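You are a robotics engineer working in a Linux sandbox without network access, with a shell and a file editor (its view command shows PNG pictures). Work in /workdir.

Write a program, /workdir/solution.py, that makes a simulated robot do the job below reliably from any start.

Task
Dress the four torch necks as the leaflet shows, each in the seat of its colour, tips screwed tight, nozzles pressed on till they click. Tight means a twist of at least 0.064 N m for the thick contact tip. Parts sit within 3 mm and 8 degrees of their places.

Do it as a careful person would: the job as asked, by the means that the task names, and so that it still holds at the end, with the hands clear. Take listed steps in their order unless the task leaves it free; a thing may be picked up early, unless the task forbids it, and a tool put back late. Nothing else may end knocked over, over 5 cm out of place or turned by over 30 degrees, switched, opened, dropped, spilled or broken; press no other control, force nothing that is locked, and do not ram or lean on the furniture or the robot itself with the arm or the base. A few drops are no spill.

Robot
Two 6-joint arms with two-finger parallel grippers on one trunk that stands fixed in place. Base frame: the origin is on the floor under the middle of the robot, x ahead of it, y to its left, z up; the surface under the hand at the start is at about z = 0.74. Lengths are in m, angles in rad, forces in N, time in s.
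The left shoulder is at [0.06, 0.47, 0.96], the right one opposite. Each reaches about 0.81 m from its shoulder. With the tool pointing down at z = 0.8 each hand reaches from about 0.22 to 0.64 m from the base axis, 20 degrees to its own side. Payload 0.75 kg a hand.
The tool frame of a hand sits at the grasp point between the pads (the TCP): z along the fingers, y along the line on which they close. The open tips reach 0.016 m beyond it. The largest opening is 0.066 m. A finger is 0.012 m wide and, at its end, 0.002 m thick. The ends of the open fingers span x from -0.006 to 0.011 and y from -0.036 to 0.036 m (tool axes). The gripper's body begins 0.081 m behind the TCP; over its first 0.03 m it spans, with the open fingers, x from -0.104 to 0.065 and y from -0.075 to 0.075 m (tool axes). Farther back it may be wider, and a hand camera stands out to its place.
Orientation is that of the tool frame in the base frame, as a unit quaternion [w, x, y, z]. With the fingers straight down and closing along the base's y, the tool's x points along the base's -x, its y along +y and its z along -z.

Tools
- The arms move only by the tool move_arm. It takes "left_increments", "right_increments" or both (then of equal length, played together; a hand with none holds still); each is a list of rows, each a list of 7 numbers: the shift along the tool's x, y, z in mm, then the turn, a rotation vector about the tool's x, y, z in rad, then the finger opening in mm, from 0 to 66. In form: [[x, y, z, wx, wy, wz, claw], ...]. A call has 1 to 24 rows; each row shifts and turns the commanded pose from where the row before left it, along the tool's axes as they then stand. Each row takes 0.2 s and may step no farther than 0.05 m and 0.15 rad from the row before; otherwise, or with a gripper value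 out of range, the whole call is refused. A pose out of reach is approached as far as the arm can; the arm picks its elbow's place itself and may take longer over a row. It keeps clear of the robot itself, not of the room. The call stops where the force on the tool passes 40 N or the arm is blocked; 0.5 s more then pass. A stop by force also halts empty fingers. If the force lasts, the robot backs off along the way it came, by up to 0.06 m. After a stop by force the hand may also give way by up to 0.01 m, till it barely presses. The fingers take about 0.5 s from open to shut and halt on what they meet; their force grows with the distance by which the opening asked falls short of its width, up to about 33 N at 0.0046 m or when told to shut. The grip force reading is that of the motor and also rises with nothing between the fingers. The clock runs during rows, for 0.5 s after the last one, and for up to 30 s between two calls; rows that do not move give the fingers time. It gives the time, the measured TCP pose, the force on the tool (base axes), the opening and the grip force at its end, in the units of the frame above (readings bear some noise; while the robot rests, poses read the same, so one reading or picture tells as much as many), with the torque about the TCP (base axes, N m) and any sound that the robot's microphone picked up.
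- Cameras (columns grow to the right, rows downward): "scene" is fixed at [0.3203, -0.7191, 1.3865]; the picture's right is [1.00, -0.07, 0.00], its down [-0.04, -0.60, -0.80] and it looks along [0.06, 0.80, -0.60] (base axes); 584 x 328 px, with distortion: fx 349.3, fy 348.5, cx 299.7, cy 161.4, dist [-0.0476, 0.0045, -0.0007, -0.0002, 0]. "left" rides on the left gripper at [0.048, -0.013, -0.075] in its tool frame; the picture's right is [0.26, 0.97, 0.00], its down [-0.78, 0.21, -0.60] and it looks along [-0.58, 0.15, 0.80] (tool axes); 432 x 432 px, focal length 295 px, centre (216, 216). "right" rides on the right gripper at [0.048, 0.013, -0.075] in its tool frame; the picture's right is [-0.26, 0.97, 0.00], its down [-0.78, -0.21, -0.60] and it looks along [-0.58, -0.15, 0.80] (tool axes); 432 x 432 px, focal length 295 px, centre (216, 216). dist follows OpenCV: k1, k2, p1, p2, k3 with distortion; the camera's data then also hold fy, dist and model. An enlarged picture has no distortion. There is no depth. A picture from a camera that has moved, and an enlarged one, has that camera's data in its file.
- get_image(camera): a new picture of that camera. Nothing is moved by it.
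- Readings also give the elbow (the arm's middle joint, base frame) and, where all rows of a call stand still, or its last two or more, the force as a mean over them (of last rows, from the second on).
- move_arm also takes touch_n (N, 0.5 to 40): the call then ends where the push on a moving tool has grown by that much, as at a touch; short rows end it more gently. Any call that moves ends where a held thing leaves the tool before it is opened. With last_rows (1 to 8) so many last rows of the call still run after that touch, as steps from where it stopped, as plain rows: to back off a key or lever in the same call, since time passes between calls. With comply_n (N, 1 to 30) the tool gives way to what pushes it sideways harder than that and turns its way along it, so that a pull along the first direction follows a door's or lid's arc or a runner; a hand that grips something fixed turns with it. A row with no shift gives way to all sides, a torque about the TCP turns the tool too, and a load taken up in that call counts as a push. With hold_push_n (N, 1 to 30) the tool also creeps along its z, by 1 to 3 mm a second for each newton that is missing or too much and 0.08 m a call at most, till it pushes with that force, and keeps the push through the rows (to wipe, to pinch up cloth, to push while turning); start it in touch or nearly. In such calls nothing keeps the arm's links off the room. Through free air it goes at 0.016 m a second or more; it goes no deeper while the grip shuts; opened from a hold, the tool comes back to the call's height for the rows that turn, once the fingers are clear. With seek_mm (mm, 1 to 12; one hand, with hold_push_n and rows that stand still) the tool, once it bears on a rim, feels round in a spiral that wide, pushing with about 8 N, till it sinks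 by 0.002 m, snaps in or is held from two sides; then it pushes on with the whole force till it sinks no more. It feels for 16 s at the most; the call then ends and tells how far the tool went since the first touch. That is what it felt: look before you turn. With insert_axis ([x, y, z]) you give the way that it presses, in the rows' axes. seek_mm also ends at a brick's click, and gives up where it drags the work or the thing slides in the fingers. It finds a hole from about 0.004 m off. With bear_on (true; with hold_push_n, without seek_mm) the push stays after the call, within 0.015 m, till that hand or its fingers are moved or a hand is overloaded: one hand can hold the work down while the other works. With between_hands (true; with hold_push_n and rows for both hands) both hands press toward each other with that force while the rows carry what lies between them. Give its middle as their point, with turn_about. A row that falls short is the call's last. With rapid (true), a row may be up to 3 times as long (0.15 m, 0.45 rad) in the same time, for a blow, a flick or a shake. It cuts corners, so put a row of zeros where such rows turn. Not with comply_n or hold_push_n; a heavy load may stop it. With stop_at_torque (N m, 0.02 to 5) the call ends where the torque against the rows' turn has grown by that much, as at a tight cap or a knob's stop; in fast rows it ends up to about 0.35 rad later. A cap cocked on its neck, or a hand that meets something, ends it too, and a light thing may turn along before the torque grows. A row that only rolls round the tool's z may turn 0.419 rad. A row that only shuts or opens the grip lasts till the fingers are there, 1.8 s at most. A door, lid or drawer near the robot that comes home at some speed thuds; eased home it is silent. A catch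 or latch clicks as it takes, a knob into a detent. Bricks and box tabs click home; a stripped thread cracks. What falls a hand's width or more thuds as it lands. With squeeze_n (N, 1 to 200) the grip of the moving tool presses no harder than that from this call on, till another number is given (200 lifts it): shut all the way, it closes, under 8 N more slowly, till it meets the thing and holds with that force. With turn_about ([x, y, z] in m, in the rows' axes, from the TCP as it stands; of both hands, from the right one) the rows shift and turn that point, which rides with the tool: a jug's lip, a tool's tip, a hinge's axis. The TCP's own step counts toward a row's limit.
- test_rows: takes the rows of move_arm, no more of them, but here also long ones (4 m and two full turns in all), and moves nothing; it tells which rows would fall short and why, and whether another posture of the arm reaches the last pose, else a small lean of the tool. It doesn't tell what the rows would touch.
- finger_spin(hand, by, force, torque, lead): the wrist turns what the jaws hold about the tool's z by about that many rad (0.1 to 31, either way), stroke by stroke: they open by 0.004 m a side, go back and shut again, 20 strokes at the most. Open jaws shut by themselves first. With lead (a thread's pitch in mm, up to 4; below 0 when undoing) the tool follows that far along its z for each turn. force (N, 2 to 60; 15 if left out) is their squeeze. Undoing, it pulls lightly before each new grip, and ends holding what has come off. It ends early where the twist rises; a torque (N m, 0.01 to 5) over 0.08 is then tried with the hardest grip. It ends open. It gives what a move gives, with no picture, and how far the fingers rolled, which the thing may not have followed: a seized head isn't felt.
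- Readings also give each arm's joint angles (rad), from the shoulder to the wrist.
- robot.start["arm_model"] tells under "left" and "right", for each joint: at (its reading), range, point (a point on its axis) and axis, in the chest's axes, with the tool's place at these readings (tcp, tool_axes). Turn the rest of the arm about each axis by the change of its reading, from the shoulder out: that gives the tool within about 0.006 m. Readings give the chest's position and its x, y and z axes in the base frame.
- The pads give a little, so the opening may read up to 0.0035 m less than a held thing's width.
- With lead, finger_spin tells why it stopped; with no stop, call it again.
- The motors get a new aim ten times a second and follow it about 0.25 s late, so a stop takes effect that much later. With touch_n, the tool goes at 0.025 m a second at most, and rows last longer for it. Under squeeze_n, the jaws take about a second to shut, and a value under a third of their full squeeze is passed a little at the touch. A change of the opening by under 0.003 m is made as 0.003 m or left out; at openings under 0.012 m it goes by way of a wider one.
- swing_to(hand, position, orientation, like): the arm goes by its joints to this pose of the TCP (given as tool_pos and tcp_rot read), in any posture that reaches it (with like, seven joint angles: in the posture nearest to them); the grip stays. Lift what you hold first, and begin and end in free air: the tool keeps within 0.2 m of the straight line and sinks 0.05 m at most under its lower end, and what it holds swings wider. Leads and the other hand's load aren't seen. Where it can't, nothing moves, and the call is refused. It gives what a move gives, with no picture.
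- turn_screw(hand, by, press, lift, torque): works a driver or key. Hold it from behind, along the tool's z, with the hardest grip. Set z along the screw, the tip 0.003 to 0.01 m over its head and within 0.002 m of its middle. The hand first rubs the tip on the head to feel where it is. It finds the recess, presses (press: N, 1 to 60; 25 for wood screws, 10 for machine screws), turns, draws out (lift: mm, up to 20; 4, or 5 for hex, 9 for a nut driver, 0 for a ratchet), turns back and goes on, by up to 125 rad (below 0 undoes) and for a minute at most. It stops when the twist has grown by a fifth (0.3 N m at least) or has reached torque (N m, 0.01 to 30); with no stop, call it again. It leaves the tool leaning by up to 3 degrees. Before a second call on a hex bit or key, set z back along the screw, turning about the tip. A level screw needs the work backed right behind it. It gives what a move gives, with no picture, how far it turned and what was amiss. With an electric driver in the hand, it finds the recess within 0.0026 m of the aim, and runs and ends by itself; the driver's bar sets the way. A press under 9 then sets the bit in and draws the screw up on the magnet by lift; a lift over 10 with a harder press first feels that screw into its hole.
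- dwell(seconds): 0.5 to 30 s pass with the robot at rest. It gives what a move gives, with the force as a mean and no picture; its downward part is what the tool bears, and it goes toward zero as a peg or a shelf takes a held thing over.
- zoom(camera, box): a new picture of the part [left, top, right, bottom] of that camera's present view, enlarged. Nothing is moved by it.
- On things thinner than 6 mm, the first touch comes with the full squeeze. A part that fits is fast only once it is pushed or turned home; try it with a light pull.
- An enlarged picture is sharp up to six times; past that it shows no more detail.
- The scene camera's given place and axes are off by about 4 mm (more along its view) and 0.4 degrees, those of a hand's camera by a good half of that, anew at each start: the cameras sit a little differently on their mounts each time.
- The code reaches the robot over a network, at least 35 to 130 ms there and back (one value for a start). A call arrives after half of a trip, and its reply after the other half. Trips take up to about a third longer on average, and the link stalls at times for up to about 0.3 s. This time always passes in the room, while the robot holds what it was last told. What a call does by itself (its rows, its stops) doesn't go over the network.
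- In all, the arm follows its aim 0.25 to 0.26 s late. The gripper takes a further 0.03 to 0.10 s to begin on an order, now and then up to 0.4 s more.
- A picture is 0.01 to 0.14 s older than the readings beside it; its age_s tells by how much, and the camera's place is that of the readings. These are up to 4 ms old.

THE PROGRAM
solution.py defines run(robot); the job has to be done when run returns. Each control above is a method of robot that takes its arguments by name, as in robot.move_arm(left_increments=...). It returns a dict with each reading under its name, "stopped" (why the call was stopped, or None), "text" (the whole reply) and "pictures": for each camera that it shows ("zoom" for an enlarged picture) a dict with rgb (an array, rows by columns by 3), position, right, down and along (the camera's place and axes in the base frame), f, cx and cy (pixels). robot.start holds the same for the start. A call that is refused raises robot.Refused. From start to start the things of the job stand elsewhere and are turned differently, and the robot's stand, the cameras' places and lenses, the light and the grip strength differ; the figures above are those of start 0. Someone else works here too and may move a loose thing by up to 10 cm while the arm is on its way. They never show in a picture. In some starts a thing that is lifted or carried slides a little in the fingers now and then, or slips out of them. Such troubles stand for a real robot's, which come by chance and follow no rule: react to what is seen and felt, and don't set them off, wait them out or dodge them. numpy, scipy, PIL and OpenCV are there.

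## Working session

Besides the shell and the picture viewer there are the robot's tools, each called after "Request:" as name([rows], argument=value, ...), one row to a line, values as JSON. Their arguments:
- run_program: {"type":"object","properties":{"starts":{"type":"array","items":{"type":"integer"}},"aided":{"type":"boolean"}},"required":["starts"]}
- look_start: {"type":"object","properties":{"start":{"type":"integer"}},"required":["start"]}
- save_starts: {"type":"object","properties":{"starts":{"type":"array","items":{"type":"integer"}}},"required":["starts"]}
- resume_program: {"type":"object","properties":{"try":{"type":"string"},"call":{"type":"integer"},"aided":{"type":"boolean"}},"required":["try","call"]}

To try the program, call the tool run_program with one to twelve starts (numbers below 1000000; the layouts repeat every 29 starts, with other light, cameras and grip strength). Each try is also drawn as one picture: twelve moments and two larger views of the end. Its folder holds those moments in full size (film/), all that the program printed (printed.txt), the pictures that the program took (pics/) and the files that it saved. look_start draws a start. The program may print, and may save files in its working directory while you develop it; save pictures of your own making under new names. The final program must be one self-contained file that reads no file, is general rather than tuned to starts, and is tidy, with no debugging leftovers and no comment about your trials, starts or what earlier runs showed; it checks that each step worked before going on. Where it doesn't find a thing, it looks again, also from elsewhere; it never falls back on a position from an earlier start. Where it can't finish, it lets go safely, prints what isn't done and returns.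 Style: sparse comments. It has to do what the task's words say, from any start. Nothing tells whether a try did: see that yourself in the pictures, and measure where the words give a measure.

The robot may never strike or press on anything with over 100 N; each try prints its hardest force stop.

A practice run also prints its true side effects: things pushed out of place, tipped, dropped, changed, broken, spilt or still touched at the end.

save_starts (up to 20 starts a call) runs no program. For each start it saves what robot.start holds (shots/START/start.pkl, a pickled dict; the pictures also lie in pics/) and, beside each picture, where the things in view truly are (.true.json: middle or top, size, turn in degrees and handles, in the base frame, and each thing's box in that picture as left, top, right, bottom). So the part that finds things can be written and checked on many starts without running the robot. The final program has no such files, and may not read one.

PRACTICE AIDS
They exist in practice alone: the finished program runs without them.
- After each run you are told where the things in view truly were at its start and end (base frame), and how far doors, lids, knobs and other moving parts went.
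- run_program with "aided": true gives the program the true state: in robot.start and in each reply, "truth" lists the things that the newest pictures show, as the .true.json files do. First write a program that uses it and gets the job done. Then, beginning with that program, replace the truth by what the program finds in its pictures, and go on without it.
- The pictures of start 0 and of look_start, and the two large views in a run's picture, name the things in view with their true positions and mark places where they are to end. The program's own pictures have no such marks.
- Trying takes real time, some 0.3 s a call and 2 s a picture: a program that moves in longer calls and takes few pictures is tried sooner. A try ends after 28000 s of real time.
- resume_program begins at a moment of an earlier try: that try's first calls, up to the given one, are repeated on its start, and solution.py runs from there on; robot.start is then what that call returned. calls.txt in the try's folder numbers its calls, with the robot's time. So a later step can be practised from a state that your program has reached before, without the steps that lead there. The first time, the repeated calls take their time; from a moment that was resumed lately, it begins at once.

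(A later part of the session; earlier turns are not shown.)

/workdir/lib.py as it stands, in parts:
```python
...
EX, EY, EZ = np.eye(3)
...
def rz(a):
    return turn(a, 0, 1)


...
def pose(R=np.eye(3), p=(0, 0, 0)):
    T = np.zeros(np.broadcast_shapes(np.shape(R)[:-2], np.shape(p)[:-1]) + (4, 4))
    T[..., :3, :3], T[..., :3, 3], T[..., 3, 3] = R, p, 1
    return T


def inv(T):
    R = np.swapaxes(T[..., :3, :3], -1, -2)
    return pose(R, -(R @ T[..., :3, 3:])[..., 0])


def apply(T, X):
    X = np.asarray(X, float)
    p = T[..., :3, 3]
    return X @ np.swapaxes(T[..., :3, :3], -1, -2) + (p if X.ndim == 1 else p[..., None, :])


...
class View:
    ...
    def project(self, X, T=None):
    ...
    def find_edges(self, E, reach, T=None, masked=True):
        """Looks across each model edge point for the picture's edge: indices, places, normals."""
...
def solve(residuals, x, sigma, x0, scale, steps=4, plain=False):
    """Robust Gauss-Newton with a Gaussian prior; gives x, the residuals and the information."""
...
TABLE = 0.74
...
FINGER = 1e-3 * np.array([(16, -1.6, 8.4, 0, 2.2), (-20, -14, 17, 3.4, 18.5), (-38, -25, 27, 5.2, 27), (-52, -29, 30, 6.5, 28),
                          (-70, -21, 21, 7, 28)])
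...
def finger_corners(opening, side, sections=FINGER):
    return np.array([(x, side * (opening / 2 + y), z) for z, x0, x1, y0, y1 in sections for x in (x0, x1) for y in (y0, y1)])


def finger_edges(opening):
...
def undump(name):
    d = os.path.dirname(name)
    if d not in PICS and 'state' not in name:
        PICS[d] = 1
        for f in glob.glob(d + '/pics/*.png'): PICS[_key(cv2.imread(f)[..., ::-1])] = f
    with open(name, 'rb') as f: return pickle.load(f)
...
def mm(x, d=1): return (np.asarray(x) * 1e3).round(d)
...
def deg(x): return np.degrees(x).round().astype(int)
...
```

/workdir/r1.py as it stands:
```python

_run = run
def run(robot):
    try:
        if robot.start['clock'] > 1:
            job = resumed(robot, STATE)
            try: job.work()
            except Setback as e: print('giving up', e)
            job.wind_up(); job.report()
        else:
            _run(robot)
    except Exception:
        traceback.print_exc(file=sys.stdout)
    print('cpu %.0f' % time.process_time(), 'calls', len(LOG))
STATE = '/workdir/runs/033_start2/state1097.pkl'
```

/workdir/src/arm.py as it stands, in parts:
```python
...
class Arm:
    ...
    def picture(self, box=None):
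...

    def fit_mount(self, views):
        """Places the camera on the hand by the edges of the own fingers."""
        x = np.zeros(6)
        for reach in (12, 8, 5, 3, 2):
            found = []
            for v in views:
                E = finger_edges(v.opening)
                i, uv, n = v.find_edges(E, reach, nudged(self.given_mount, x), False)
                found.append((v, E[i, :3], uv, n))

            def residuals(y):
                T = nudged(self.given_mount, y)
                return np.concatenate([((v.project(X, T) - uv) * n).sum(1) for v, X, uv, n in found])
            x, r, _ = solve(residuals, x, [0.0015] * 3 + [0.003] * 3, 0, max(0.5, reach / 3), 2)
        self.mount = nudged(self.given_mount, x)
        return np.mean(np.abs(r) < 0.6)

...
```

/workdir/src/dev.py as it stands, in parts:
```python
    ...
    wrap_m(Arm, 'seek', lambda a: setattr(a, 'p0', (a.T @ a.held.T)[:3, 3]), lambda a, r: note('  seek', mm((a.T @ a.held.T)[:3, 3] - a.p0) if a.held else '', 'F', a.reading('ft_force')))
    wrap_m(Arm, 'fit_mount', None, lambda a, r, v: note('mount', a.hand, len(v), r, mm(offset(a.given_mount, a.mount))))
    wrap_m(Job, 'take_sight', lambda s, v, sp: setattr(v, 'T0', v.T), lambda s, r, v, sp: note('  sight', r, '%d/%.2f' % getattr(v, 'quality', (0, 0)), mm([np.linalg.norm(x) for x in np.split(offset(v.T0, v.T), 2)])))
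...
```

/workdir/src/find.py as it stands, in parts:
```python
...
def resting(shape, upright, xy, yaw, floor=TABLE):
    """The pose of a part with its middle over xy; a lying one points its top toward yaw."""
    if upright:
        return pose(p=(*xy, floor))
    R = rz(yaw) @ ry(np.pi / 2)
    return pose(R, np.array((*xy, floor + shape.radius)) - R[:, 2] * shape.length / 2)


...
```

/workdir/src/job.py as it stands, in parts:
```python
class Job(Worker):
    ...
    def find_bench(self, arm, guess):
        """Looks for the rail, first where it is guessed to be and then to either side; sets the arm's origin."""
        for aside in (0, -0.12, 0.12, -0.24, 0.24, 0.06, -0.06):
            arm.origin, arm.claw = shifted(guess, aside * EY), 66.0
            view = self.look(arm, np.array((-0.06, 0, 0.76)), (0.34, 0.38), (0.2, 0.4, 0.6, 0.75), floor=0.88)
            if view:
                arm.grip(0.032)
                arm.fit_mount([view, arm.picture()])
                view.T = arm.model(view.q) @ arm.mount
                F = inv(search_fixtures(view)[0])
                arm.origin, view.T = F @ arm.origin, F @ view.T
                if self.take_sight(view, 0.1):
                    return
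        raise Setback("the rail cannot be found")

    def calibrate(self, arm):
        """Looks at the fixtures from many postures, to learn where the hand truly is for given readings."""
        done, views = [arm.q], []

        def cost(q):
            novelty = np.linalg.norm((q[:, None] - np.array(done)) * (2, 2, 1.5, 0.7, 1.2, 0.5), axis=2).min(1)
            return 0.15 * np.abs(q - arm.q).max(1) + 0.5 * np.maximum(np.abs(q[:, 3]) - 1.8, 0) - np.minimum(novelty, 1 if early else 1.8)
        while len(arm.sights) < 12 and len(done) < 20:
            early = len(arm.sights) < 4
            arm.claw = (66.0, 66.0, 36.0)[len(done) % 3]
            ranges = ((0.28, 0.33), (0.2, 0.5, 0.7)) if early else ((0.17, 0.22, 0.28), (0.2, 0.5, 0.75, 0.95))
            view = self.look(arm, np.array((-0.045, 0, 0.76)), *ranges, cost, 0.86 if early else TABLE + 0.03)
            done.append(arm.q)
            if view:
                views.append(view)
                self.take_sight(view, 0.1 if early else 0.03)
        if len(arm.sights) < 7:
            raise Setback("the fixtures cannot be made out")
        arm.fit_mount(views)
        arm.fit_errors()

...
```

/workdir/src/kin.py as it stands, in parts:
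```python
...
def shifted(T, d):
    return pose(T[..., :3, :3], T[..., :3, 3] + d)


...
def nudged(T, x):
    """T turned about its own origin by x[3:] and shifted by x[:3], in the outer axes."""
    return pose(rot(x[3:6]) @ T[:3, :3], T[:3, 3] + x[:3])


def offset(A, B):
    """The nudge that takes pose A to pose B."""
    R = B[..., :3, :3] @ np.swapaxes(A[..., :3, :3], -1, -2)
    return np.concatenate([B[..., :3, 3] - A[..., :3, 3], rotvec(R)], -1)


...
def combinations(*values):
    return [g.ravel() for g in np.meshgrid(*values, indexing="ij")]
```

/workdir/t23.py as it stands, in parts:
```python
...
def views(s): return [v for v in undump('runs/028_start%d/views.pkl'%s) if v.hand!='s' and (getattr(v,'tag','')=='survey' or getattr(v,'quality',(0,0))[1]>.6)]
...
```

```bash
cd /workdir && cat src/parts.py src/world.py; grep -n "mount" runs/041_start*/notes.txt | cut -c1-150 | head -60
```

```text
def fit_shape(shape, sights, place, spread, reaches, extra=None, start=0):
    """Fits place(x) to the part's edges. A sight is a view, its camera's pose and a test for hidden points.

    Reaches are in mm. Gives the pose, the share of edge points found where expected, and their number.
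    """
    x, share, count = np.zeros(len(spread)) + start, 0, 0
    for reach in reaches:
        found, T, count = [], place(x), 0
        for view, camera, hidden in sights:
            eye = camera[:3, 3]
            pixel = np.linalg.norm(apply(T, shape.length / 2 * EZ) - eye) / view.f[0]
            E = shape.edges(apply(inv(T), eye), max(0.001, 1.5 * pixel))
            if extra:
                E = np.vstack([E, extra(apply(inv(T), eye))])
            W = moved(T, E)
            seen = view.free(view.project(W[:, :3], camera), hidden is None)
            if hidden:
                seen &= ~hidden(W[:, :3], eye)
            i, uv, n = view.find_edges(W[seen], max(1.5, 1e-3 * reach / pixel), camera, False)
            found.append((view, camera, E[seen][i, :3], uv, n, max(0.6 * pixel, 2e-4, 3e-4 * reach) / pixel))
            count += seen.sum()
        if sum(len(f[2]) for f in found) < 8:
            return T, 0, count

        def residuals(y):
            P = place(y)
            return np.concatenate([((v.project(apply(P, X), c) - uv) * n).sum(1) / s for v, c, X, uv, n, s in found])
        x, r, _ = solve(residuals, x, spread, 0, 1, 3)
        share = (np.abs(r) < 1.3).sum() / count
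    return place(x), share, count


def support(fit):
    """How many more edge points a fit has found than chance would."""
    return (fit[1] - 0.35) * fit[2]


def fit_on_table(shape, T, sights, reaches=(4, 2, 1, 0.5), rolled=True):
    """Fits a part's place and turn, with its height and lean kept; a lying one is tried from several starts."""
    middle, upright = apply(T, shape.length / 2 * EZ), abs(T[2, 2]) > 0.8
    pivot = apply(T, 0.056 * EZ) if shape is NOZZLE else middle

    def fit(along, aside, yaw):
        def place(x):
            return pose(rz(yaw + x[2]), pivot + (x[0], x[1], 0) + along * T[:3, 2] + aside * np.cross(EZ, T[:3, 2])) @ shifted(T, -pivot)
        return fit_shape(shape, sights, place, [0.006, 0.006, 1e-6 if upright else 0.3], reaches)
    starts = [(0, 0, 0), (-0.006, 0, 0), (0.006, 0, 0), (0, 0, -0.2), (0, 0, 0.2), (0, 0, -0.4), (0, 0, 0.4)]
    starts += [(0, aside, 0) for aside in (-0.006, 0.006, -0.012, 0.012)] * rolled
    return max((fit(*start) for start in starts[:1 if upright else None]), key=support)


def foot_edges(eye):
    """The outline of a neck's foot, a box with rounded edges."""
    E = box_outline((-0.0059, -0.0079, 0.001), (0.0059, 0.0079, 0.019), eye, WARM, (18, 22, 20))
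    E = E[E[:, 2] < 0.0185]
    out = np.cross(E[:, 3:6], E[:, :3] - eye)
    E[:, 6:9] = out / np.linalg.norm(out, axis=1)[:, None] * np.sign((out * E[:, 6:9]).sum(1))[:, None]
    E[:, :3] += 0.001 * E[:, 6:9]
    return E[~behind_post(E[:, :3], eye, (0, 0), 0.0146, 0.0196, 0.027)]


def fit_in_hand(shape, T, views, reaches, spread=0.004, extra=None):
    """Fits a held part's pose in the tool frame; the pads keep it near their middle plane."""
    sights = [(v, v.arm.mount, lambda X, eye, v=v: behind_fingers(X, eye, v.opening)) for v in views]
    pivot = apply(T, np.clip(apply(inv(T), 0.008 * EZ)[2], 0, shape.length) * EZ)
    across = unit(np.cross(T[:3, 2], EY + 1e-6 * EX))

    def place(x):
        R = rot(x[3] * EY) @ rot(x[4] * across) @ rot(x[5] * T[:3, 2])
        return pose(p=pivot + x[:3]) @ pose(R) @ shifted(T, -pivot)

    def fit(x=0, z=0, swing=0):
        spreads = [spread, 0.001, spread, 25 * spread, 0.04, 0.2 if extra else 1e-6]
        return fit_shape(shape, sights, place, spreads, reaches, extra, (x, 0, z, swing, 0, 0))
    fits = [fit()]
    if fits[0][1] < 0.75 and not extra:
        fits += map(fit, *combinations((-0.005, 0, 0.005), (-0.005, 0, 0.005), (-0.35, 0, 0.35)))
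    return max(fits, key=lambda f: f[1] - 0.002 * np.sum((offset(T, f[0]) * (250, 250, 250, 5, 5, 5)) ** 2))


class Stack:
    """The upper end of a neck with what is on it, to be fitted as one."""

    length = 0.24

    def __init__(self, parts):
        self.parts = [(t.shape, pose(p=LEVELS[t.shape][2] * EZ)) for t in parts]

    def edges(self, eye, pitch):
        E = []
        for shape, T in self.parts:
            own = moved(T, shape.edges(eye - T[:3, 3], pitch))
            hidden = [other.covers(P, own[:, :3], eye) for other, P in self.parts if other is not shape]
            E.append(own[~np.any(hidden + [own[:, 2] < 0.078], 0)])
        return np.vstack(E)


class Socket:
    """The mouth of an empty seat and its label, in the frame of a neck that stands in it."""

    length = 2 * FOOT

    @staticmethod
    def edges(eye, pitch):
        mouth, label = FOOT * EZ, LABELS[0] - SEATS[0] + FOOT * EZ
        return np.vstack([rect_edge(mouth, 0.0075, 0.0097, DARK, 14, 16), rect_edge(label, 0.0076, 0.0201, DARK, 6, 16),
                          rect_edge(label, 0.0057, 0.0182, BRIGHT, 6, 16)])


def fit_shifted(shape, T, sights, spread, reaches=(3, 1.5, 0.8, 0.5)):
    """Fits a place near T, from several starts; the farther off a fit ends, the more edges it has to find."""
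    across = unit(np.cross(T[:3, 3] - sights[0][1][:3, 3], EZ))
    starts = [0, -0.0025 * across, 0.0025 * across, -0.0018 * EZ, 0.0018 * EZ]
    fits = [fit_shape(shape, sights, lambda x: shifted(T, x), spread, reaches, start=start) for start in starts]
    return max(fits, key=lambda fit: fit[1] - 0.003 * np.sum(((fit[0] - T)[:3, 3] / spread) ** 2))


def find_foot(T, view):
    """Turns a held neck about its length until its foot matches the picture."""
    def match(P):
        E = moved(P, foot_edges(apply(inv(P), view.arm.mount[:3, 3])))
        i, uv, n = view.find_edges(E, 5, view.arm.mount, False)
        return np.exp(-((view.project(E[i, :3], view.arm.mount) - uv) * n).sum(1) ** 2 / 18).sum() / len(E)
    return max(T @ pose(rz(np.arange(0, np.pi, 0.07))), key=match)


def sight(world, view, skip=()):
    """A view with its camera's pose and a test for the points of the world that it cannot show."""
    tool, held = view.T @ inv(view.arm.mount), view.arm.held

    def hidden(X, eye):
        out = world.hidden(X, eye, skip) | behind_fingers(apply(inv(tool), X), apply(inv(tool), eye), view.opening)
        return out | held.shape.covers(tool @ held.T, X, eye) if held else out
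    return view, view.T, hidden


class Setback(Exception):
    """A move or a check has failed; the job goes on from what can then be seen."""


class Station:
    """A seat or a pocket; T is the pose of a neck that stands in it."""

    def __init__(self, place, is_seat):
        self.T, self.is_seat, self.colour = pose(p=place), is_seat, None

    def __repr__(self):
        return f"the {self.colour} seat" if self.is_seat else "the holder"


class Thing:
    """A part: T is its pose in the world, or in the tool frame while it is held."""

    def __init__(self, shape, T, station=None):
        self.shape, self.T, self.station = shape, T, station
        self.colour, self.home, self.clicked, self.proud = None, False, False, 0
        self.turn_known = shape not in (NECK, TIP)

    def __repr__(self):
        return f"{self.colour or ''} {self.shape.name}".strip()

    @property
    def middle(self):
        return apply(self.T, self.shape.length / 2 * EZ)

    @property
    def upright(self):
        return abs(self.T[2, 2]) > 0.8


def box_distance(X, lo, hi):
    d = np.maximum(lo - X, X - hi)
    return np.sqrt((np.maximum(d, 0) ** 2).sum(-1)) + np.minimum(d.max(-1), 0)


def corners(lo, hi):
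    return np.column_stack(combinations(*zip(lo, hi)))


class Leaflet:
    """A wedge whose front leans back from the y axis of T, between two values of y."""

    def __init__(self, T, lo, hi, slope=1.05, height=0.27):
        self.T, self.span = T, (lo, hi)
        run = height / np.tan(slope)
        self.corners = apply(T, [(x, y, z) for y in self.span for x, z in ((0, 0), (run, height), (2 * run, 0))])
        self.planes = ConvexHull(self.corners).equations

    def distance(self, X):
        return (X @ self.planes[:, :3].T + self.planes[:, 3]).max(-1)


class World:
    def __init__(self):
        self.boxes = [RAIL, RAIL_LUGS, TIP_REST, HOLDER] + NEIGHBOURS
        self.leaflet = Leaflet(pose(p=(0.085, 0, TABLE)), -0.5, 0.6)
        self.seats = [Station(p - FOOT * EZ, True) for p in SEATS]
        self.pockets = [Station(p, False) for p in POCKETS]
        self.things = [Thing(NECK, s.T, s) for s in self.pockets]
        # Things that were not found where expected, and those of them that are still kept clear of.
        self.ghosts, self.phantoms = [], []
        self.daring = 0

    @contextlib.contextmanager
    def dare(self, daring):
        """Plans with smaller margins, from 0 to 1: loose things may be nudged, and joints go near their limits."""
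        self.daring = daring
        try:
            yield
        finally:
            self.daring = 0

    def stack(self, station):
        return [t for t in self.things if t.station is station]

    def loose(self, shape=None):
        return [t for t in self.things if t.station is None and shape in (None, t.shape)]

    def missing(self, shape):
        return len(self.seats) - sum(t.shape is shape for t in self.things)

    def gaps(self, X, skip=(), floor=TABLE, within=0.035):
        """The distance of each point from the floor and all things; exact up to within."""
        flat = np.reshape(X, (-1, 3))
        out = np.minimum(flat[:, 2] - floor, within)
        i = np.flatnonzero(flat[:, 0] > self.leaflet.corners[:, 0].min() - within)
        out[i] = np.minimum(out[i], self.leaflet.distance(flat[i]))
        low = np.flatnonzero(flat[:, 2] < 0.92 + within)
        P, d = flat[low], out[low]
        x, y, z = P.T.copy()

        def near(lo, hi):
            return np.flatnonzero((z < hi[2] + within) & (y > lo[1] - within) & (y < hi[1] + within)
                                  & (x > lo[0] - within) & (x < hi[0] + within))
        for lo, hi in self.boxes:
            i = near(lo, hi)
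            d[i] = np.minimum(d[i], box_distance(P[i], lo, hi))
        for t in self.things + self.phantoms:
            if t not in skip:
                ends = np.array([t.T[:3, 3], t.T[:3, 3] + t.shape.length * t.T[:3, 2]])
                i = near(ends.min(0) - t.shape.radius, ends.max(0) + t.shape.radius)
                if len(i):
                    d[i] = np.minimum(d[i], t.shape.distance((P[i] - t.T[:3, 3]) @ t.T[:3, :3]) + 0.007 * self.daring * (t.station is None))
        out[low] = d
        return out.reshape(np.shape(X)[:-1])

    def hidden(self, X, eye, skip=()):
        out = behind_box(X, eye, *RAIL) | behind_box(X, eye, *HOLDER) | behind_box(X, eye, *TIP_REST)
        if not len(X):
            return out
        centre = X.mean(0)
        ray, size = unit(centre - eye), np.linalg.norm(X - centre, axis=1).max()
        for t in self.things:
            if t not in skip and np.linalg.norm(np.cross(t.middle - eye, ray)) < size + t.shape.length:
                out |= t.shape.covers(t.T, X, eye)
        return out
runs/041_start10/notes.txt:1:#6 11 mount left 2 0.9897959183673469 [ 0.4  0.6 -2.9  1.5 -3.2  0.1]
runs/041_start10/notes.txt:14:#30 56 mount left 11 0.9809705042816366 [ 0.5  0.6 -2.8  1.9 -4.6  0.3]
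runs/041_start10/notes.txt:15:#43 77 mount right 2 0.9848484848484849 [ 1.8  0.6 -2.4 -0.2  0.  -0. ]
runs/041_start10/notes.txt:28:#65 122 mount right 11 0.9846889952153111 [ 1.8  0.6 -2.4 -0.  -0.5  0.1]
runs/041_start11/notes.txt:1:#6 10 mount right 2 0.903954802259887 [-3.2  0.   1.  -1.1  0.7  2.6]
runs/041_start11/notes.txt:14:#29 49 mount right 11 0.9789473684210527 [-3.1  0.2  1.1  0.5 -0.7  3.9]
runs/041_start11/notes.txt:15:#43 74 mount left 2 1.0 [-2.5  2.4  0.9 -3.4 -2.4  6.2]
runs/041_start11/notes.txt:28:#68 125 mount left 11 0.9742857142857143 [-2.4  2.4  0.9 -3.5 -3.   6.8]
runs/041_start12/notes.txt:1:#6 11 mount right 2 0.6371681415929203 [0.9 0.6 2.9 1.  1.3 4.1]
runs/041_start12/notes.txt:14:#30 57 mount right 11 0.6416666666666667 [ 0.8  1.3  3.   6.  -0.1 10. ]
runs/041_start12/notes.txt:15:#44 81 mount left 2 0.9947089947089947 [ 0.6  0.3 -0.5  0.6  1.7 -3. ]
runs/041_start12/notes.txt:28:#67 123 mount left 11 0.9839015151515151 [ 0.6  0.2 -0.5 -0.1  1.7 -3.5]
runs/041_start14/notes.txt:1:#6 11 mount left 2 0.9844559585492227 [ 1.3 -0.2 -2.4 -1.9  0.5 -0.1]
runs/041_start14/notes.txt:14:#32 59 mount left 11 0.9733333333333334 [ 1.3 -0.2 -2.4 -1.6  0.2 -0. ]
runs/041_start14/notes.txt:15:#46 82 mount right 2 0.9949494949494949 [ 0.5 -0.6  0.8 -0.  -1.   1.9]
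runs/041_start14/notes.txt:28:#70 126 mount right 11 0.9791459781529295 [ 0.5 -0.6  0.9  0.1 -1.9  1.6]
runs/041_start15/notes.txt:1:#6 11 mount right 2 0.6 [ 1.6  1.1  0.5 -0.8  3.3  2.8]
runs/041_start15/notes.txt:14:#30 56 mount right 11 0.6592465753424658 [1.3 1.3 0.7 1.5 4.8 5.4]
runs/041_start15/notes.txt:15:#44 76 mount left 2 0.9891891891891892 [ 0.8 -0.   0.9  2.6  2.3 -1.7]
runs/041_start15/notes.txt:28:#68 121 mount left 11 0.9705603038936372 [ 0.8 -0.1  0.9  2.   2.9 -2.1]
runs/041_start17/notes.txt:1:#6 10 mount right 2 0.6302521008403361 [-1.7  0.5  4.3 -0.3  1.2  1.6]
runs/041_start17/notes.txt:14:#29 50 mount right 11 0.644955300127714 [-0.   0.8  2.6 -1.6  0.1 -9.1]
runs/041_start17/notes.txt:15:#43 76 mount left 2 0.989010989010989 [ 2.6 -1.8 -4.9 -1.7  1.3 -1.9]
runs/041_start17/notes.txt:28:#70 131 mount left 11 0.9724857685009488 [ 2.6 -1.9 -4.9 -2.2  2.  -1.7]
runs/041_start18/notes.txt:1:#6 11 mount right 2 0.9693877551020408 [ 1.4  0.7 -2.8 -3.6  1.1  1.4]
runs/041_start18/notes.txt:14:#29 50 mount right 11 0.9659533073929961 [ 1.4  0.7 -2.8 -3.9  1.1  1.3]
runs/041_start18/notes.txt:15:#43 72 mount left 2 0.9832402234636871 [-2.6  0.8  6.4  2.1 -0.  -0.4]
runs/041_start18/notes.txt:28:#69 130 mount left 11 0.967098703888335 [-2.6  0.5  6.4 -0.4  0.2 -1.8]
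runs/041_start2/notes.txt:1:#6 11 mount left 2 0.9438202247191011 [ 1.5  1.   1.   1.1  0.4 -4.5]
runs/041_start2/notes.txt:14:#29 57 mount left 11 0.982725527831094 [ 1.5  0.8  1.  -0.2 -0.2 -5.9]
runs/041_start2/notes.txt:15:#43 82 mount right 2 0.9593908629441624 [ 0.6 -0.6 -2.2  3.5  1.3 -2.8]
runs/041_start2/notes.txt:28:#66 125 mount right 11 0.9844509232264335 [ 0.5 -0.5 -2.3  4.4  2.2 -2.4]
runs/041_start3/notes.txt:1:#6 11 mount left 2 0.47474747474747475 [-2.7  0.3  1.7  1.8  0.5 -3.4]
runs/041_start3/notes.txt:14:#30 52 mount left 11 0.6577540106951871 [ -3.   -0.8   1.9  -4.6   0.7 -15.6]
runs/041_start3/notes.txt:15:#44 79 mount right 2 0.9797979797979798 [ 0.5 -1.2 -2.6  0.8  0.8  1.7]
runs/041_start3/notes.txt:28:#68 119 mount right 11 0.9835589941972921 [ 0.5 -1.1 -2.6  1.5  0.7  1.9]
runs/041_start6/notes.txt:1:#6 10 mount left 2 0.9891891891891892 [-1.9 -0.1  2.7  5.4 -1.9  1.8]
runs/041_start6/notes.txt:14:#30 50 mount left 11 0.9746341463414634 [-1.8  0.   2.7  6.4 -3.2  3. ]
runs/041_start6/notes.txt:15:#43 71 mount right 2 0.968421052631579 [-3.   0.2  2.1  4.6 -1.   1.4]
runs/041_start6/notes.txt:28:#67 121 mount right 11 0.9771598808341608 [-3.   0.3  2.2  5.6 -2.6  2.4]
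runs/041_start8/notes.txt:1:#6 10 mount left 2 0.9883720930232558 [-2.  -1.3  2.  -0.9  0.6  2.4]
runs/041_start8/notes.txt:14:#31 56 mount left 11 0.982725527831094 [-2.  -1.2  2.1 -0.9  0.5  3. ]
runs/041_start8/notes.txt:15:#45 78 mount right 2 0.9844559585492227 [ 0.7 -0.3 -0.2 -2.4  3.7  1.2]
runs/041_start8/notes.txt:28:#70 127 mount right 11 0.9738625363020329 [ 0.7 -0.5 -0.3 -3.8  4.1 -0.4]
runs/041_start9/notes.txt:1:#6 11 mount right 2 0.9740932642487047 [ 0.4 -0.5  0.8  1.4  3.7  5.6]
runs/041_start9/notes.txt:14:#29 52 mount right 11 0.9806949806949807 [ 0.3 -0.4  0.8  1.8  4.7  6.2]
runs/041_start9/notes.txt:15:#43 79 mount left 2 0.9631578947368421 [ 0.8 -0.7 -0.8 -1.1  1.3  0.6]
runs/041_start9/notes.txt:28:#71 142 mount left 11 0.9686311787072244 [ 0.8 -0.7 -0.8 -1.1  1.2  0.6]
```

```bash
cd /workdir && python - <<'E'
import re
s=open('src/arm.py').read()
a=s.index('    def fit_mount(self, views):'); b=s.index('    @property\n    def slipped')
s=s[:a]+'''    def fit_mount(self, views, shifts=(0,)):
        """Places the camera on the hand by the edges of the own fingers, starting from these shifts along each axis."""
        edges = [finger_edges(v.opening) for v in views]

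        def fit(*shift):
            x = offset(self.given_mount, shifted(self.mount, np.array(shift)))
            for reach in (8, 5, 3, 2):
                found = [(v, E, *v.find_edges(E, reach, nudged(self.given_mount, x), False)) for v, E in zip(views, edges)]

                def residuals(y):
                    T = nudged(self.given_mount, y)
                    return np.concatenate([((v.project(E[i, :3], T) - uv) * n).sum(1) for v, E, i, uv, n in found])
                x, r, _ = solve(residuals, x, [0.0025] * 3 + [0.003] * 3, 0, max(0.5, reach / 3), 2)
            return np.sum(np.abs(r) < 0.6) / sum(map(len, edges)), nudged(self.given_mount, x)
        share, self.mount = max(map(fit, *combinations(shifts, shifts, shifts)), key=lambda f: f[0])
        return share

'''+s[b:]
open('src/arm.py','w').write(s)
E
./mk r1.py; sed -n 1,75p src/kin.py
cat > t67.py <<'E'
exec(open('off.py').read())
rng=np.random.default_rng(0)
for d in sorted(glob.glob('runs/041_start*'))[:12]:
  A=undump(d+'/views.pkl')
  for h in ('left','right'):
    V=[v for v in A if v.hand==h][:11]; arm=V[0].arm
    vs=V[:1]+[v for v in V if v.opening<0.05][:1]
    arm.mount=arm.given_mount; G=arm.given_mount
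    t=time.time(); s=arm.fit_mount(vs,np.linspace(-.006,.006,5)); t=time.time()-t; M=arm.mount
    out=[]
    for k in range(4):
        arm.mount=arm.given_mount=nudged(M,np.r_[rng.normal(0,.003,3),rng.normal(0,.004,3)]); o=np.linalg.norm(offset(arm.mount,M)[:3])
        s2=arm.fit_mount(vs,np.linspace(-.006,.006,5)); out.append('%.0f:%.1f'%(o*1e3,1e3*np.linalg.norm(offset(arm.mount,M)[:3])))
    print(d[9:],h[0],'%.2f %.1fs'%(s,t),mm(offset(G,M)),*out)
E
python t67.py
```

```text
import collections
import contextlib
import copy
import functools
import itertools

import numpy as np
import cv2
from scipy.optimize import linear_sum_assignment
from scipy.spatial import ConvexHull
from scipy.spatial.transform import Rotation

HANDS = ("left", "right")
SIGN = {"left": np.array([-1, 1, 1, -1, 1, -1.0]), "right": np.ones(6)}
SHOULDER = {"left": np.array([0.06, 0.47, 0.96]), "right": np.array([0.06, -0.47, 0.96])}
Q_LOW = np.array([-3.05, -1.81, 0.04, -3.05, -1.83, -3.05])
Q_HIGH = np.array([3.05, 1.22, 3.10, 3.05, 2.19, 3.05])
ELBOW_X, UPPER, FORE, HAND = 0.0595, 0.3, 0.3, 0.1998
EX, EY, EZ = np.eye(3)


def unit(v):
    return np.asarray(v, float) / np.linalg.norm(v, axis=-1, keepdims=True)


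def rot(v):
    return cv2.Rodrigues(np.asarray(v, float))[0]


def turn(a, i, j):
    R = np.zeros(np.shape(a) + (3, 3))
    R[..., i, i] = R[..., j, j] = np.cos(a)
    R[..., j, i] = np.sin(a)
    R[..., i, j] = -R[..., j, i]
    R[..., 3 - i - j, 3 - i - j] = 1
    return R


def rx(a):
    return turn(a, 1, 2)


def ry(a):
    return turn(a, 2, 0)


def rz(a):
    return turn(a, 0, 1)


def rotvec(R):
    return Rotation.from_matrix(R).as_rotvec()


def wrap(a, period=2 * np.pi):
    return (a + period / 2) % period - period / 2


def pose(R=np.eye(3), p=(0, 0, 0)):
    T = np.zeros(np.broadcast_shapes(np.shape(R)[:-2], np.shape(p)[:-1]) + (4, 4))
    T[..., :3, :3], T[..., :3, 3], T[..., 3, 3] = R, p, 1
    return T


def inv(T):
    R = np.swapaxes(T[..., :3, :3], -1, -2)
    return pose(R, -(R @ T[..., :3, 3:])[..., 0])


def apply(T, X):
    X = np.asarray(X, float)
    p = T[..., :3, 3]
    return X @ np.swapaxes(T[..., :3, :3], -1, -2) + (p if X.ndim == 1 else p[..., None, :])

Traceback (most recent call last):
  File "/workdir/t67.py", line 9, in <module>
    t=time.time(); s=arm.fit_mount(vs,np.linspace(-.006,.006,5)); t=time.time()-t; M=arm.mount
                     ~~~~~~~~~~~~~^^^^^^^^^^^^^^^^^^^^^^^^^^^^^^
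  File "<string>", line 2441, in g
TypeError: <lambda>() takes 3 positional arguments but 4 were given
```

```bash
cd /workdir && sed -i "s/wrap_m(Arm, 'fit_mount', None, lambda a, r, v: note/wrap_m(Arm, 'fit_mount', None, lambda a, r, v, *s: note/" src/dev.py && ./mk r1.py; sed -n 75,153p src/kin.py; python t67.py
```

```text
def shifted(T, d):
    return pose(T[..., :3, :3], T[..., :3, 3] + d)


def backed(T, d):
    return shifted(T, -d * T[..., :3, 2])


def nudged(T, x):
    """T turned about its own origin by x[3:] and shifted by x[:3], in the outer axes."""
    return pose(rot(x[3:6]) @ T[:3, :3], T[:3, 3] + x[:3])


def offset(A, B):
    """The nudge that takes pose A to pose B."""
    R = B[..., :3, :3] @ np.swapaxes(A[..., :3, :3], -1, -2)
    return np.concatenate([B[..., :3, 3] - A[..., :3, 3], rotvec(R)], -1)


def chain(hand, q):
    """Elbow, wrist, the axes of the six joints and the tool's pose."""
    q = np.moveaxis(np.asarray(q, float), -1, 0)
    base = rz(q[0])
    elbow = SHOULDER[hand] + base @ ry(q[1]) @ (ELBOW_X, 0, UPPER)
    fore = base @ ry(q[1] + q[2])
    wrist = elbow + fore[..., 2] * FORE
    rolled = fore @ rz(q[3])
    R = rolled @ ry(q[4]) @ rz(q[5])
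    axes = base[..., 2], base[..., 1], base[..., 1], fore[..., 2], rolled[..., 1], R[..., 2]
    return elbow, wrist, axes, pose(R, wrist + R[..., 2] * HAND)


def fk(hand, q):
    return chain(hand, q)[3]


def jacobian(hand, q, point=(0, 0, 0)):
    """How a point of the tool moves with each joint."""
    elbow, wrist, axes, T = chain(hand, q)
    return np.cross(axes, apply(T, point) - np.array([SHOULDER[hand]] * 2 + [elbow] + [wrist] * 3)).T


def gravity_torques(hand, q):
    elbow, wrist, axes, T = chain(hand, q)
    upper, fore, tool = elbow - SHOULDER[hand], wrist - elbow, T[..., :3, :3] @ (-0.008, 0, 0.09)
    moments = {4: 0.75 * tool, 2: 0.75 * tool + 1.175 * fore, 1: 0.75 * tool + 1.175 * fore + 2.03 * upper}
    out = np.zeros(np.shape(q))
    for j, m in moments.items():
        out[..., j] = 9.81 * (m[..., 0] * axes[j][..., 1] - m[..., 1] * axes[j][..., 0])
    return out


def ik(hand, T, flip):
    """Joints for a tool pose, with the wrist bent one way (flip = 1) or the other (-1); NaN beyond the arm's length."""
    w = T[..., :3, 3] - T[..., :3, 2] * HAND - SHOULDER[hand]
    a, lean = np.hypot(ELBOW_X, UPPER), np.arctan2(ELBOW_X, UPPER)
    c = ((w ** 2).sum(-1) - a * a - FORE ** 2) / (2 * a * FORE)
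    bend = np.arccos(np.where(np.abs(c) < 1, c, np.nan))
    q0, q2 = np.arctan2(w[..., 1], w[..., 0]), bend + lean
    q1 = np.arctan2(np.hypot(w[..., 0], w[..., 1]), w[..., 2]) - np.arctan2(FORE * np.sin(bend), a + FORE * np.cos(bend)) - lean
    W = ry(-q1 - q2) @ rz(-q0) @ T[..., :3, :3]
    return np.stack([q0, q1, q2, np.arctan2(flip * W[..., 1, 2], flip * W[..., 0, 2]), flip * np.arccos(np.clip(W[..., 2, 2], -1, 1)),
                     np.arctan2(flip * W[..., 2, 1], -flip * W[..., 2, 0])], -1)


def ease(q):
    """From 0 at a joint limit or a singular posture to 1 well away from them; -1 out of reach."""
    parts = [np.abs(q[..., 4]) / 0.5, (q[..., 2] - 0.42) / 0.45, np.minimum(q - Q_LOW, Q_HIGH - q).min(-1) / 0.4]
    return np.nan_to_num(np.minimum(np.min(parts, 0), 1), nan=-1)


def aim(azimuth, tilt, roll=0.0):
    """Tool axes: fingers down, leaned by tilt toward the azimuth, then rolled about their own length."""
    return rz(azimuth) @ ry(np.pi - tilt) @ rz(roll)


def combinations(*values):
    return [g.ravel() for g in np.meshgrid(*values, indexing="ij")]
start10 l 0.97 1.2s [ 0.4  0.6 -2.9  1.8 -3.   0.2] 2:0.1 5:0.2 8:0.1 3:0.2
start10 r 0.98 1.1s [ 1.8  0.7 -2.4  0.1 -0.1  0.2] 4:0.1 3:0.1 3:0.3 5:0.2
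start11 l 0.93 1.2s [-2.5  2.4  0.8 -3.3 -2.1  6.2] 7:0.1 4:0.2 6:0.1 6:0.1
start11 r 0.88 1.2s [-3.2  0.2  1.1 -0.2  0.1  3.5] 7:0.1 6:0.1 5:0.5 5:0.1
start12 l 0.94 1.2s [ 0.7  0.3 -0.5  0.7  1.4 -2.9] 4:0.1 4:0.1 7:0.1 5:0.2
start12 r 0.97 1.2s [ 3.7  2.8 -2.3  3.6 -1.  -0.4] 3:0.1 5:0.1 4:0.4 8:0.2
start14 l 0.95 1.1s [ 1.3 -0.2 -2.4 -1.5  0.6  0.1] 6:0.1 3:0.2 4:0.3 6:0.2
start14 r 0.97 1.2s [ 0.5 -0.6  0.8  0.  -1.   1.7] 6:0.1 5:0.3 4:0.1 5:0.3
start15 l 0.90 1.3s [ 0.8 -0.2  1.   1.6  2.4 -2.3] 3:0.1 3:0.1 3:0.1 7:0.1
start15 r 0.97 1.2s [ 3.1  2.3 -2.8  0.1  3.9 -0.4] 3:0.2 3:0.3 4:0.3 7:0.4
start17 l 0.94 1.2s [ 2.6 -1.8 -4.9 -1.7  1.8 -1.7] 5:0.3 8:0.2 5:0.0 8:0.1
start17 r 0.94 1.2s [ 0.8  3.3 -1.2 -0.2  1.7  2.8] 3:0.1 9:0.1 4:0.2 9:0.1
start18 l 0.92 1.2s [-2.6  0.6  6.4  0.5  0.3 -1.2] 5:0.1 3:0.1 4:0.4 2:0.0
start18 r 0.96 1.2s [ 1.4  0.7 -2.8 -3.6  1.3  1.3] 6:0.1 4:0.1 3:0.1 5:0.2
start2 l 0.89 1.2s [ 1.5  0.9  0.9  0.4  0.8 -5.3] 5:0.3 5:0.2 7:0.0 5:0.1
start2 r 0.98 1.3s [ 0.6 -0.6 -2.3  3.8  1.8 -2.7] 8:0.1 3:0.1 6:0.2 5:0.1
start3 l 0.89 1.2s [-4.5 -0.   1.2 -1.2  3.2 -0.3] 4:0.0 3:0.2 6:0.1 9:0.1
start3 r 0.97 1.2s [ 0.5 -1.2 -2.6  0.8  0.8  1.6] 1:0.1 3:0.2 7:0.3 5:0.3
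start6 l 0.92 1.2s [-1.9 -0.1  2.7  5.4 -2.2  1.7] 3:0.3 3:0.3 5:0.2 3:0.1
start6 r 0.89 1.2s [-3.   0.2  2.   4.8 -1.3  1.5] 4:0.2 6:0.2 8:0.2 4:0.6
start8 l 0.89 1.2s [-2.  -1.3  2.  -1.1  0.3  2.5] 6:0.1 5:0.1 4:0.1 6:0.2
start8 r 0.94 1.2s [ 0.7 -0.3 -0.2 -2.6  3.6  0.8] 4:0.2 2:0.3 10:0.2 3:0.3
start9 l 0.91 1.2s [ 0.8 -0.6 -0.8 -0.9  0.8  0.8] 5:0.2 5:0.2 4:0.1 3:0.1
start9 r 0.94 1.2s [ 0.4 -0.5  0.8  1.   3.7  5.3] 4:0.1 4:0.3 4:0.3 4:0.1
```

```bash
cd /workdir && python - <<'E'
s=open('src/job.py').read()
s=s.replace("arm.fit_mount([view, arm.picture()])","arm.fit_mount([view, arm.picture()], np.linspace(-0.006, 0.006, 5))")
s=s.replace("        arm.fit_mount(views)\n","        arm.fit_mount(views, (-0.002, 0, 0.002))\n")
open('src/job.py','w').write(s)
s=open('src/arm.py').read()
s=s.replace("def fit_mount(self, views, shifts=(0,)):","def fit_mount(self, views, shifts):")
open('src/arm.py','w').write(s)
E
./mk r1.py; grep -v sight runs/041_start6/notes.txt | cut -c1-170 | sed -n 5,60p; ls runs/041_start6 | tr '\n' ' ' | cut -c1-900
```

```text
#71 129 SURVEY [('r', 92, -40), ('r', -76, 348), ('r', -159, -104), ('r', -231, 304), ('n', -156, -182), ('n', -61, -77), ('n', 76, -260), ('n', -43, -202), ('d', -167, -
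#71 129 TAKE ring [ 92. -40. 745.] left cost 0.9 tilt 33 az -30 op 36 skew 0.0 q [-37  63  49   8  35 -11]
#74 153   table ring 0.99/155 [ 0.2 -0.1  0. ]
#83 164   width 28.8
#83 164 SETDOWN ring
#84 164   hand ring 0.96/133 [ 0.7  0.2  0.4 -0.4 -9.5  0.2] 
#93 179   sink [-0.  -0.5 -0.7] F [0.7, 0.5, 1.9] op 0.0288
#93 179   letgo [-194.   28.  740.] err [-0.1 -0.5 -0.7] op 0.0288 clicks 0
#96 182   table ring 0.95/170 [-1.2 -0.3  0. ]
#96 182 TAKE nozzle [-61. -77. 754.] left cost 0.9 tilt 17 az 0 op 34 skew 0.0 q [-53  56  59  18  55  29]
#99 192   table nozzle 0.67/251 [-0.1 -0.1 -3.7]
#111 206   width 26.5
#111 206 SETDOWN nozzle
#112 206   hand nozzle 0.67/227 [-0.9  0.2 -0.1 -0.   1.6 -2.1] 
#121 221   sink [ 0.7 -0.9 -0.6] F [-0.1, 0.7, 1.2] op 0.0265
#121 221   letgo [-208.  128.  754.] err [ 0.8 -0.2 -0.3] op 0.0265 clicks 0
#123 224 INSPECT nozzle [-174.  128.  754.]
#125 226   table nozzle 0.87/252 [ -0.5   0.1 -13.7]
#125 226 TAKE diffuser [ 74. -91. 750.] left cost 0.9 tilt 42 az -40 op 26 skew 0.0 q [-40  62  55   1  22 -13]
#128 247   table diffuser 0.66/194 [ 0.   0.3 -0. ]
#134 256   width 18.9
#134 256 SETDOWN diffuser
#135 256   hand diffuser 0.60/166 [  1.1  -1.7   1.3  62.1  58.4 -56.9] 
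#144 271   sink [-0.6  0.  -0.6] F [-1.0, 2.7, 2.0] op 0.0189
#144 271   letgo [-194.  -72.  740.] err [-0.8  0.2 -0.6] op 0.0189 clicks 0
#147 274   table diffuser 0.76/216 [-2.   0.1 -0. ]
#147 274 INSPECT tip [ 109. -176.  746.]
#151 286   table tip 0.88/105 [ 0.4  0.4 -3.7]
#151 286   table tip 0.52/105 [ 0.6  0.6 -5.5]
#151 286 TAKE tip [ 109. -176.  746.] right cost 2.2 tilt 49 az 33 op 30 skew -0.7 q [ 37  65  54 -16  14  17]
#153 292   table tip 0.87/98 [ 3.3  1.3 26.1]
#165 308   width 10.8
#165 308 SETDOWN tip
#166 308   hand tip 0.73/89 [  0.4   3.3  -4.   58.6 327.2  36.1] 
#166 308 !! SETBACK there is no free spot for the tip < set_down relocate clear_corners persist work
#166 308 RECOVER
#166 308 SETDOWN tip
#167 308   hand tip 0.75/89 [ 0.5  0.1 -1.  -0.4 -2.4 -0.2] 
#167 308 !! SETBACK there is no free spot for the tip < set_down persist work run run
#167 308 RECOVER
#167 308 SETDOWN tip
#168 308   hand tip 0.79/89 [-0.3  0.1  0.4  6.8  8.1  2.8] 
#168 308 !! SETBACK there is no free spot for the tip < set_down persist work run run
#168 308 RECOVER
#168 308 SETDOWN tip
#169 308   hand tip 0.81/89 [  0.1   0.3  -0.1  13.8 -15.2   5.7] 
#169 308 !! SETBACK there is no free spot for the tip < set_down persist work run run
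#169 308 RECOVER
#169 308 SETDOWN tip
#170 308   hand tip 0.80/87 [ 0.4  0.1 -0.7  0.3 -3.5  0.1] 
#170 308 !! SETBACK there is no free spot for the tip < set_down persist work run run
#170 308 RECOVER
#170 308 SETDOWN tip
#171 308   hand tip 0.76/87 [ 0.3  0.1 -0.3  2.8 -8.7  1.2] 
#171 308 !! SETBACK there is no free spot for the tip < set_down persist work run run
#171 308 RECOVER
calls.txt f0074_table98.jpg f0074_table98.pkl f0084_hand.jpg f0084_hand.pkl f0096_table95.jpg f0096_table95.pkl f0099_table67.jpg f0099_table67.pkl f0112_hand.jpg f0112_hand.pkl f0125_table87.jpg f0125_table87.pkl f0128_table65.jpg f0128_table65.pkl f0135_hand.jpg f0135_hand.pkl f0147_table76.jpg f0147_table76.pkl f0151_table52.jpg f0151_table52.pkl f0151_table87.jpg f0151_table87.pkl f0153_table86.jpg f0153_table86.pkl f0166_hand.jpg f0166_hand.pkl f0167_hand.jpg f0167_hand.pkl f0168_hand.jpg f0168_hand.pkl f0169_hand.jpg f0169_hand.pkl f0170_hand.jpg f0170_hand.pkl f0171_hand.jpg f0171_hand.pkl f0172_hand.jpg f0172_hand.pkl f0173_hand.jpg f0173_hand.pkl f0174_hand.jpg f0174_hand.pkl f0175_hand.jpg f0175_hand.pkl f0176_hand.jpg f0176_hand.pkl f0177_hand.jpg f0177_hand.pkl f0178_hand.jpg f0178_hand.pkl f0179_hand.jpg f0179_hand.pkl f0180_hand.jpg f0180_hand.pkl f0181_hand.jpg f0181_hand.
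```

View /workdir/runs/041_start6/f0170_hand.jpg

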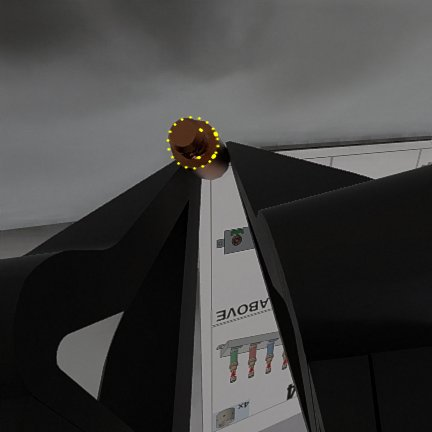

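```bash
cd /workdir && cat > t68.py <<'E'
exec(open('off.py').read())
for f in ('runs/041_start6/f0170_hand.pkl',):
    shape,T,views,world=undump(f); arm=views[0].arm
    print(mm(T[:3,3]),T[:3,2].round(2),'mid',mm(apply(T,shape.length/2*EZ)))
    G=inv(T); G=pose(rz(-np.arctan2(G[1,2],G[0,2])))@G
    P=resting(shape,False,(0,0),0); print(P.round(3))
    W=P@G; print(W.round(3)); print('tilt',deg(np.arccos(-W[2,2])),'tips z',mm(apply(W,[p for side in (-1,1) for p in finger_corners(0.02,side,FINGER[:2])])[:,2].min()-TABLE))
E
python t68.py; grep -n "def resting" -A12 src/find.py; grep -n "no free spot" -B3 runs/041_start15/notes.txt | cut -c1-150 | head -20; grep -n "no free spot" -B8 runs/041_start12/notes.txt | cut -c1-150 | head -20
```

```text
[ 22.2   0.  -11.6] [-0.39 -0.09  0.92] mid [15.5 -1.5  4.2]
[[ 0.     0.     1.    -0.017]
 [ 0.     1.     0.     0.   ]
 [-1.     0.     0.     0.746]
 [ 0.     0.     0.     1.   ]]
[[-0.389 -0.091  0.917  0.002]
 [-0.227  0.974  0.     0.005]
 [-0.893 -0.208 -0.4    0.761]
 [ 0.     0.     0.     1.   ]]
tilt 66 tips z 4.8
114:def resting(shape, upright, xy, yaw, floor=TABLE):
115-    """The pose of a part with its middle over xy; a lying one points its top toward yaw."""
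116-    if upright:
117-        return pose(p=(*xy, floor))
118-    R = rz(yaw) @ ry(np.pi / 2)
119-    return pose(R, np.array((*xy, floor + shape.radius)) - R[:, 2] * shape.length / 2)
120-
121-
122-def candidates(overview, shape, upright):
123-    """The likeliest poses of a kind of part, each with its score."""
124-    yaws = [0] if upright else np.arange(0, 6.28 if shape is NOZZLE else 3.14, np.pi / 12)
125-    maps, scores = overview.at(patterns(shape, upright, 0)[0])[0], []
126-    for yaw in yaws:
40-#117 231   width 25.5
41-#117 231 SETDOWN nozzle
42-#118 231   hand nozzle 0.75/73 [  3.   -5.1   6.9  37.7 239.9  37.7] 
43:#118 231 !! SETBACK there is no free spot for the nozzle < set_down relocate clear_corners persist work
44-#118 231 RECOVER
45-#118 231 SETDOWN nozzle
46-#119 231   hand nozzle 0.85/68 [ 18.6   4.6   4.7 -66.3 254.2 -39.6] 
47:#119 231 !! SETBACK there is no free spot for the nozzle < set_down persist work run run
48-#119 231 RECOVER
49-#119 231 SETDOWN nozzle
50-#120 231   hand nozzle 0.79/66 [  0.9   1.5  -0.1 -22.6  10.5  -9.7] 
51:#120 231 !! SETBACK there is no free spot for the nozzle < set_down persist work run run
52-#120 231 RECOVER
53-#120 231 SETDOWN nozzle
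54-#121 231   hand nozzle 1.00/63 [  0.5   2.7  -1.8 -42.4 -10.7 -18.3] 
55:#121 231 !! SETBACK there is no free spot for the nozzle < set_down persist work run run
56-#121 231 RECOVER
57-#121 231 SETDOWN nozzle
58-#122 231   hand nozzle 1.00/65 [ 1.5 -0.8  0.1 10.7 19.2  4.5] 
59:#122 231 !! SETBACK there is no free spot for the nozzle < set_down persist work run run
333-#1230 2264 INSPECT tip [ -17. -173.  746.]
334-#1233 2276   table tip 0.94/105 [ 0.9 -0.  36.9]
335-#1233 2276   table tip 0.50/105 [-0.1 -0.1 17.9]
336-#1233 2276 TAKE tip [ -17. -173.  746.] right cost 1.0 tilt 11 az 80 op 22 skew -0.3 q [ 32  50  73   9  52 123]
337-#1236 2285   table tip 0.91/105 [-0.2 -0.7 -4.3]
338-#1248 2304   width 10.8
339-#1248 2304 SETDOWN tip
340-#1249 2304   hand tip 0.48/75 [  2.2  -0.4  -2.3  11.5 107.  -84.1] 
341:#1249 2304 !! SETBACK there is no free spot for the tip < set_down relocate fetch next_part persist
```

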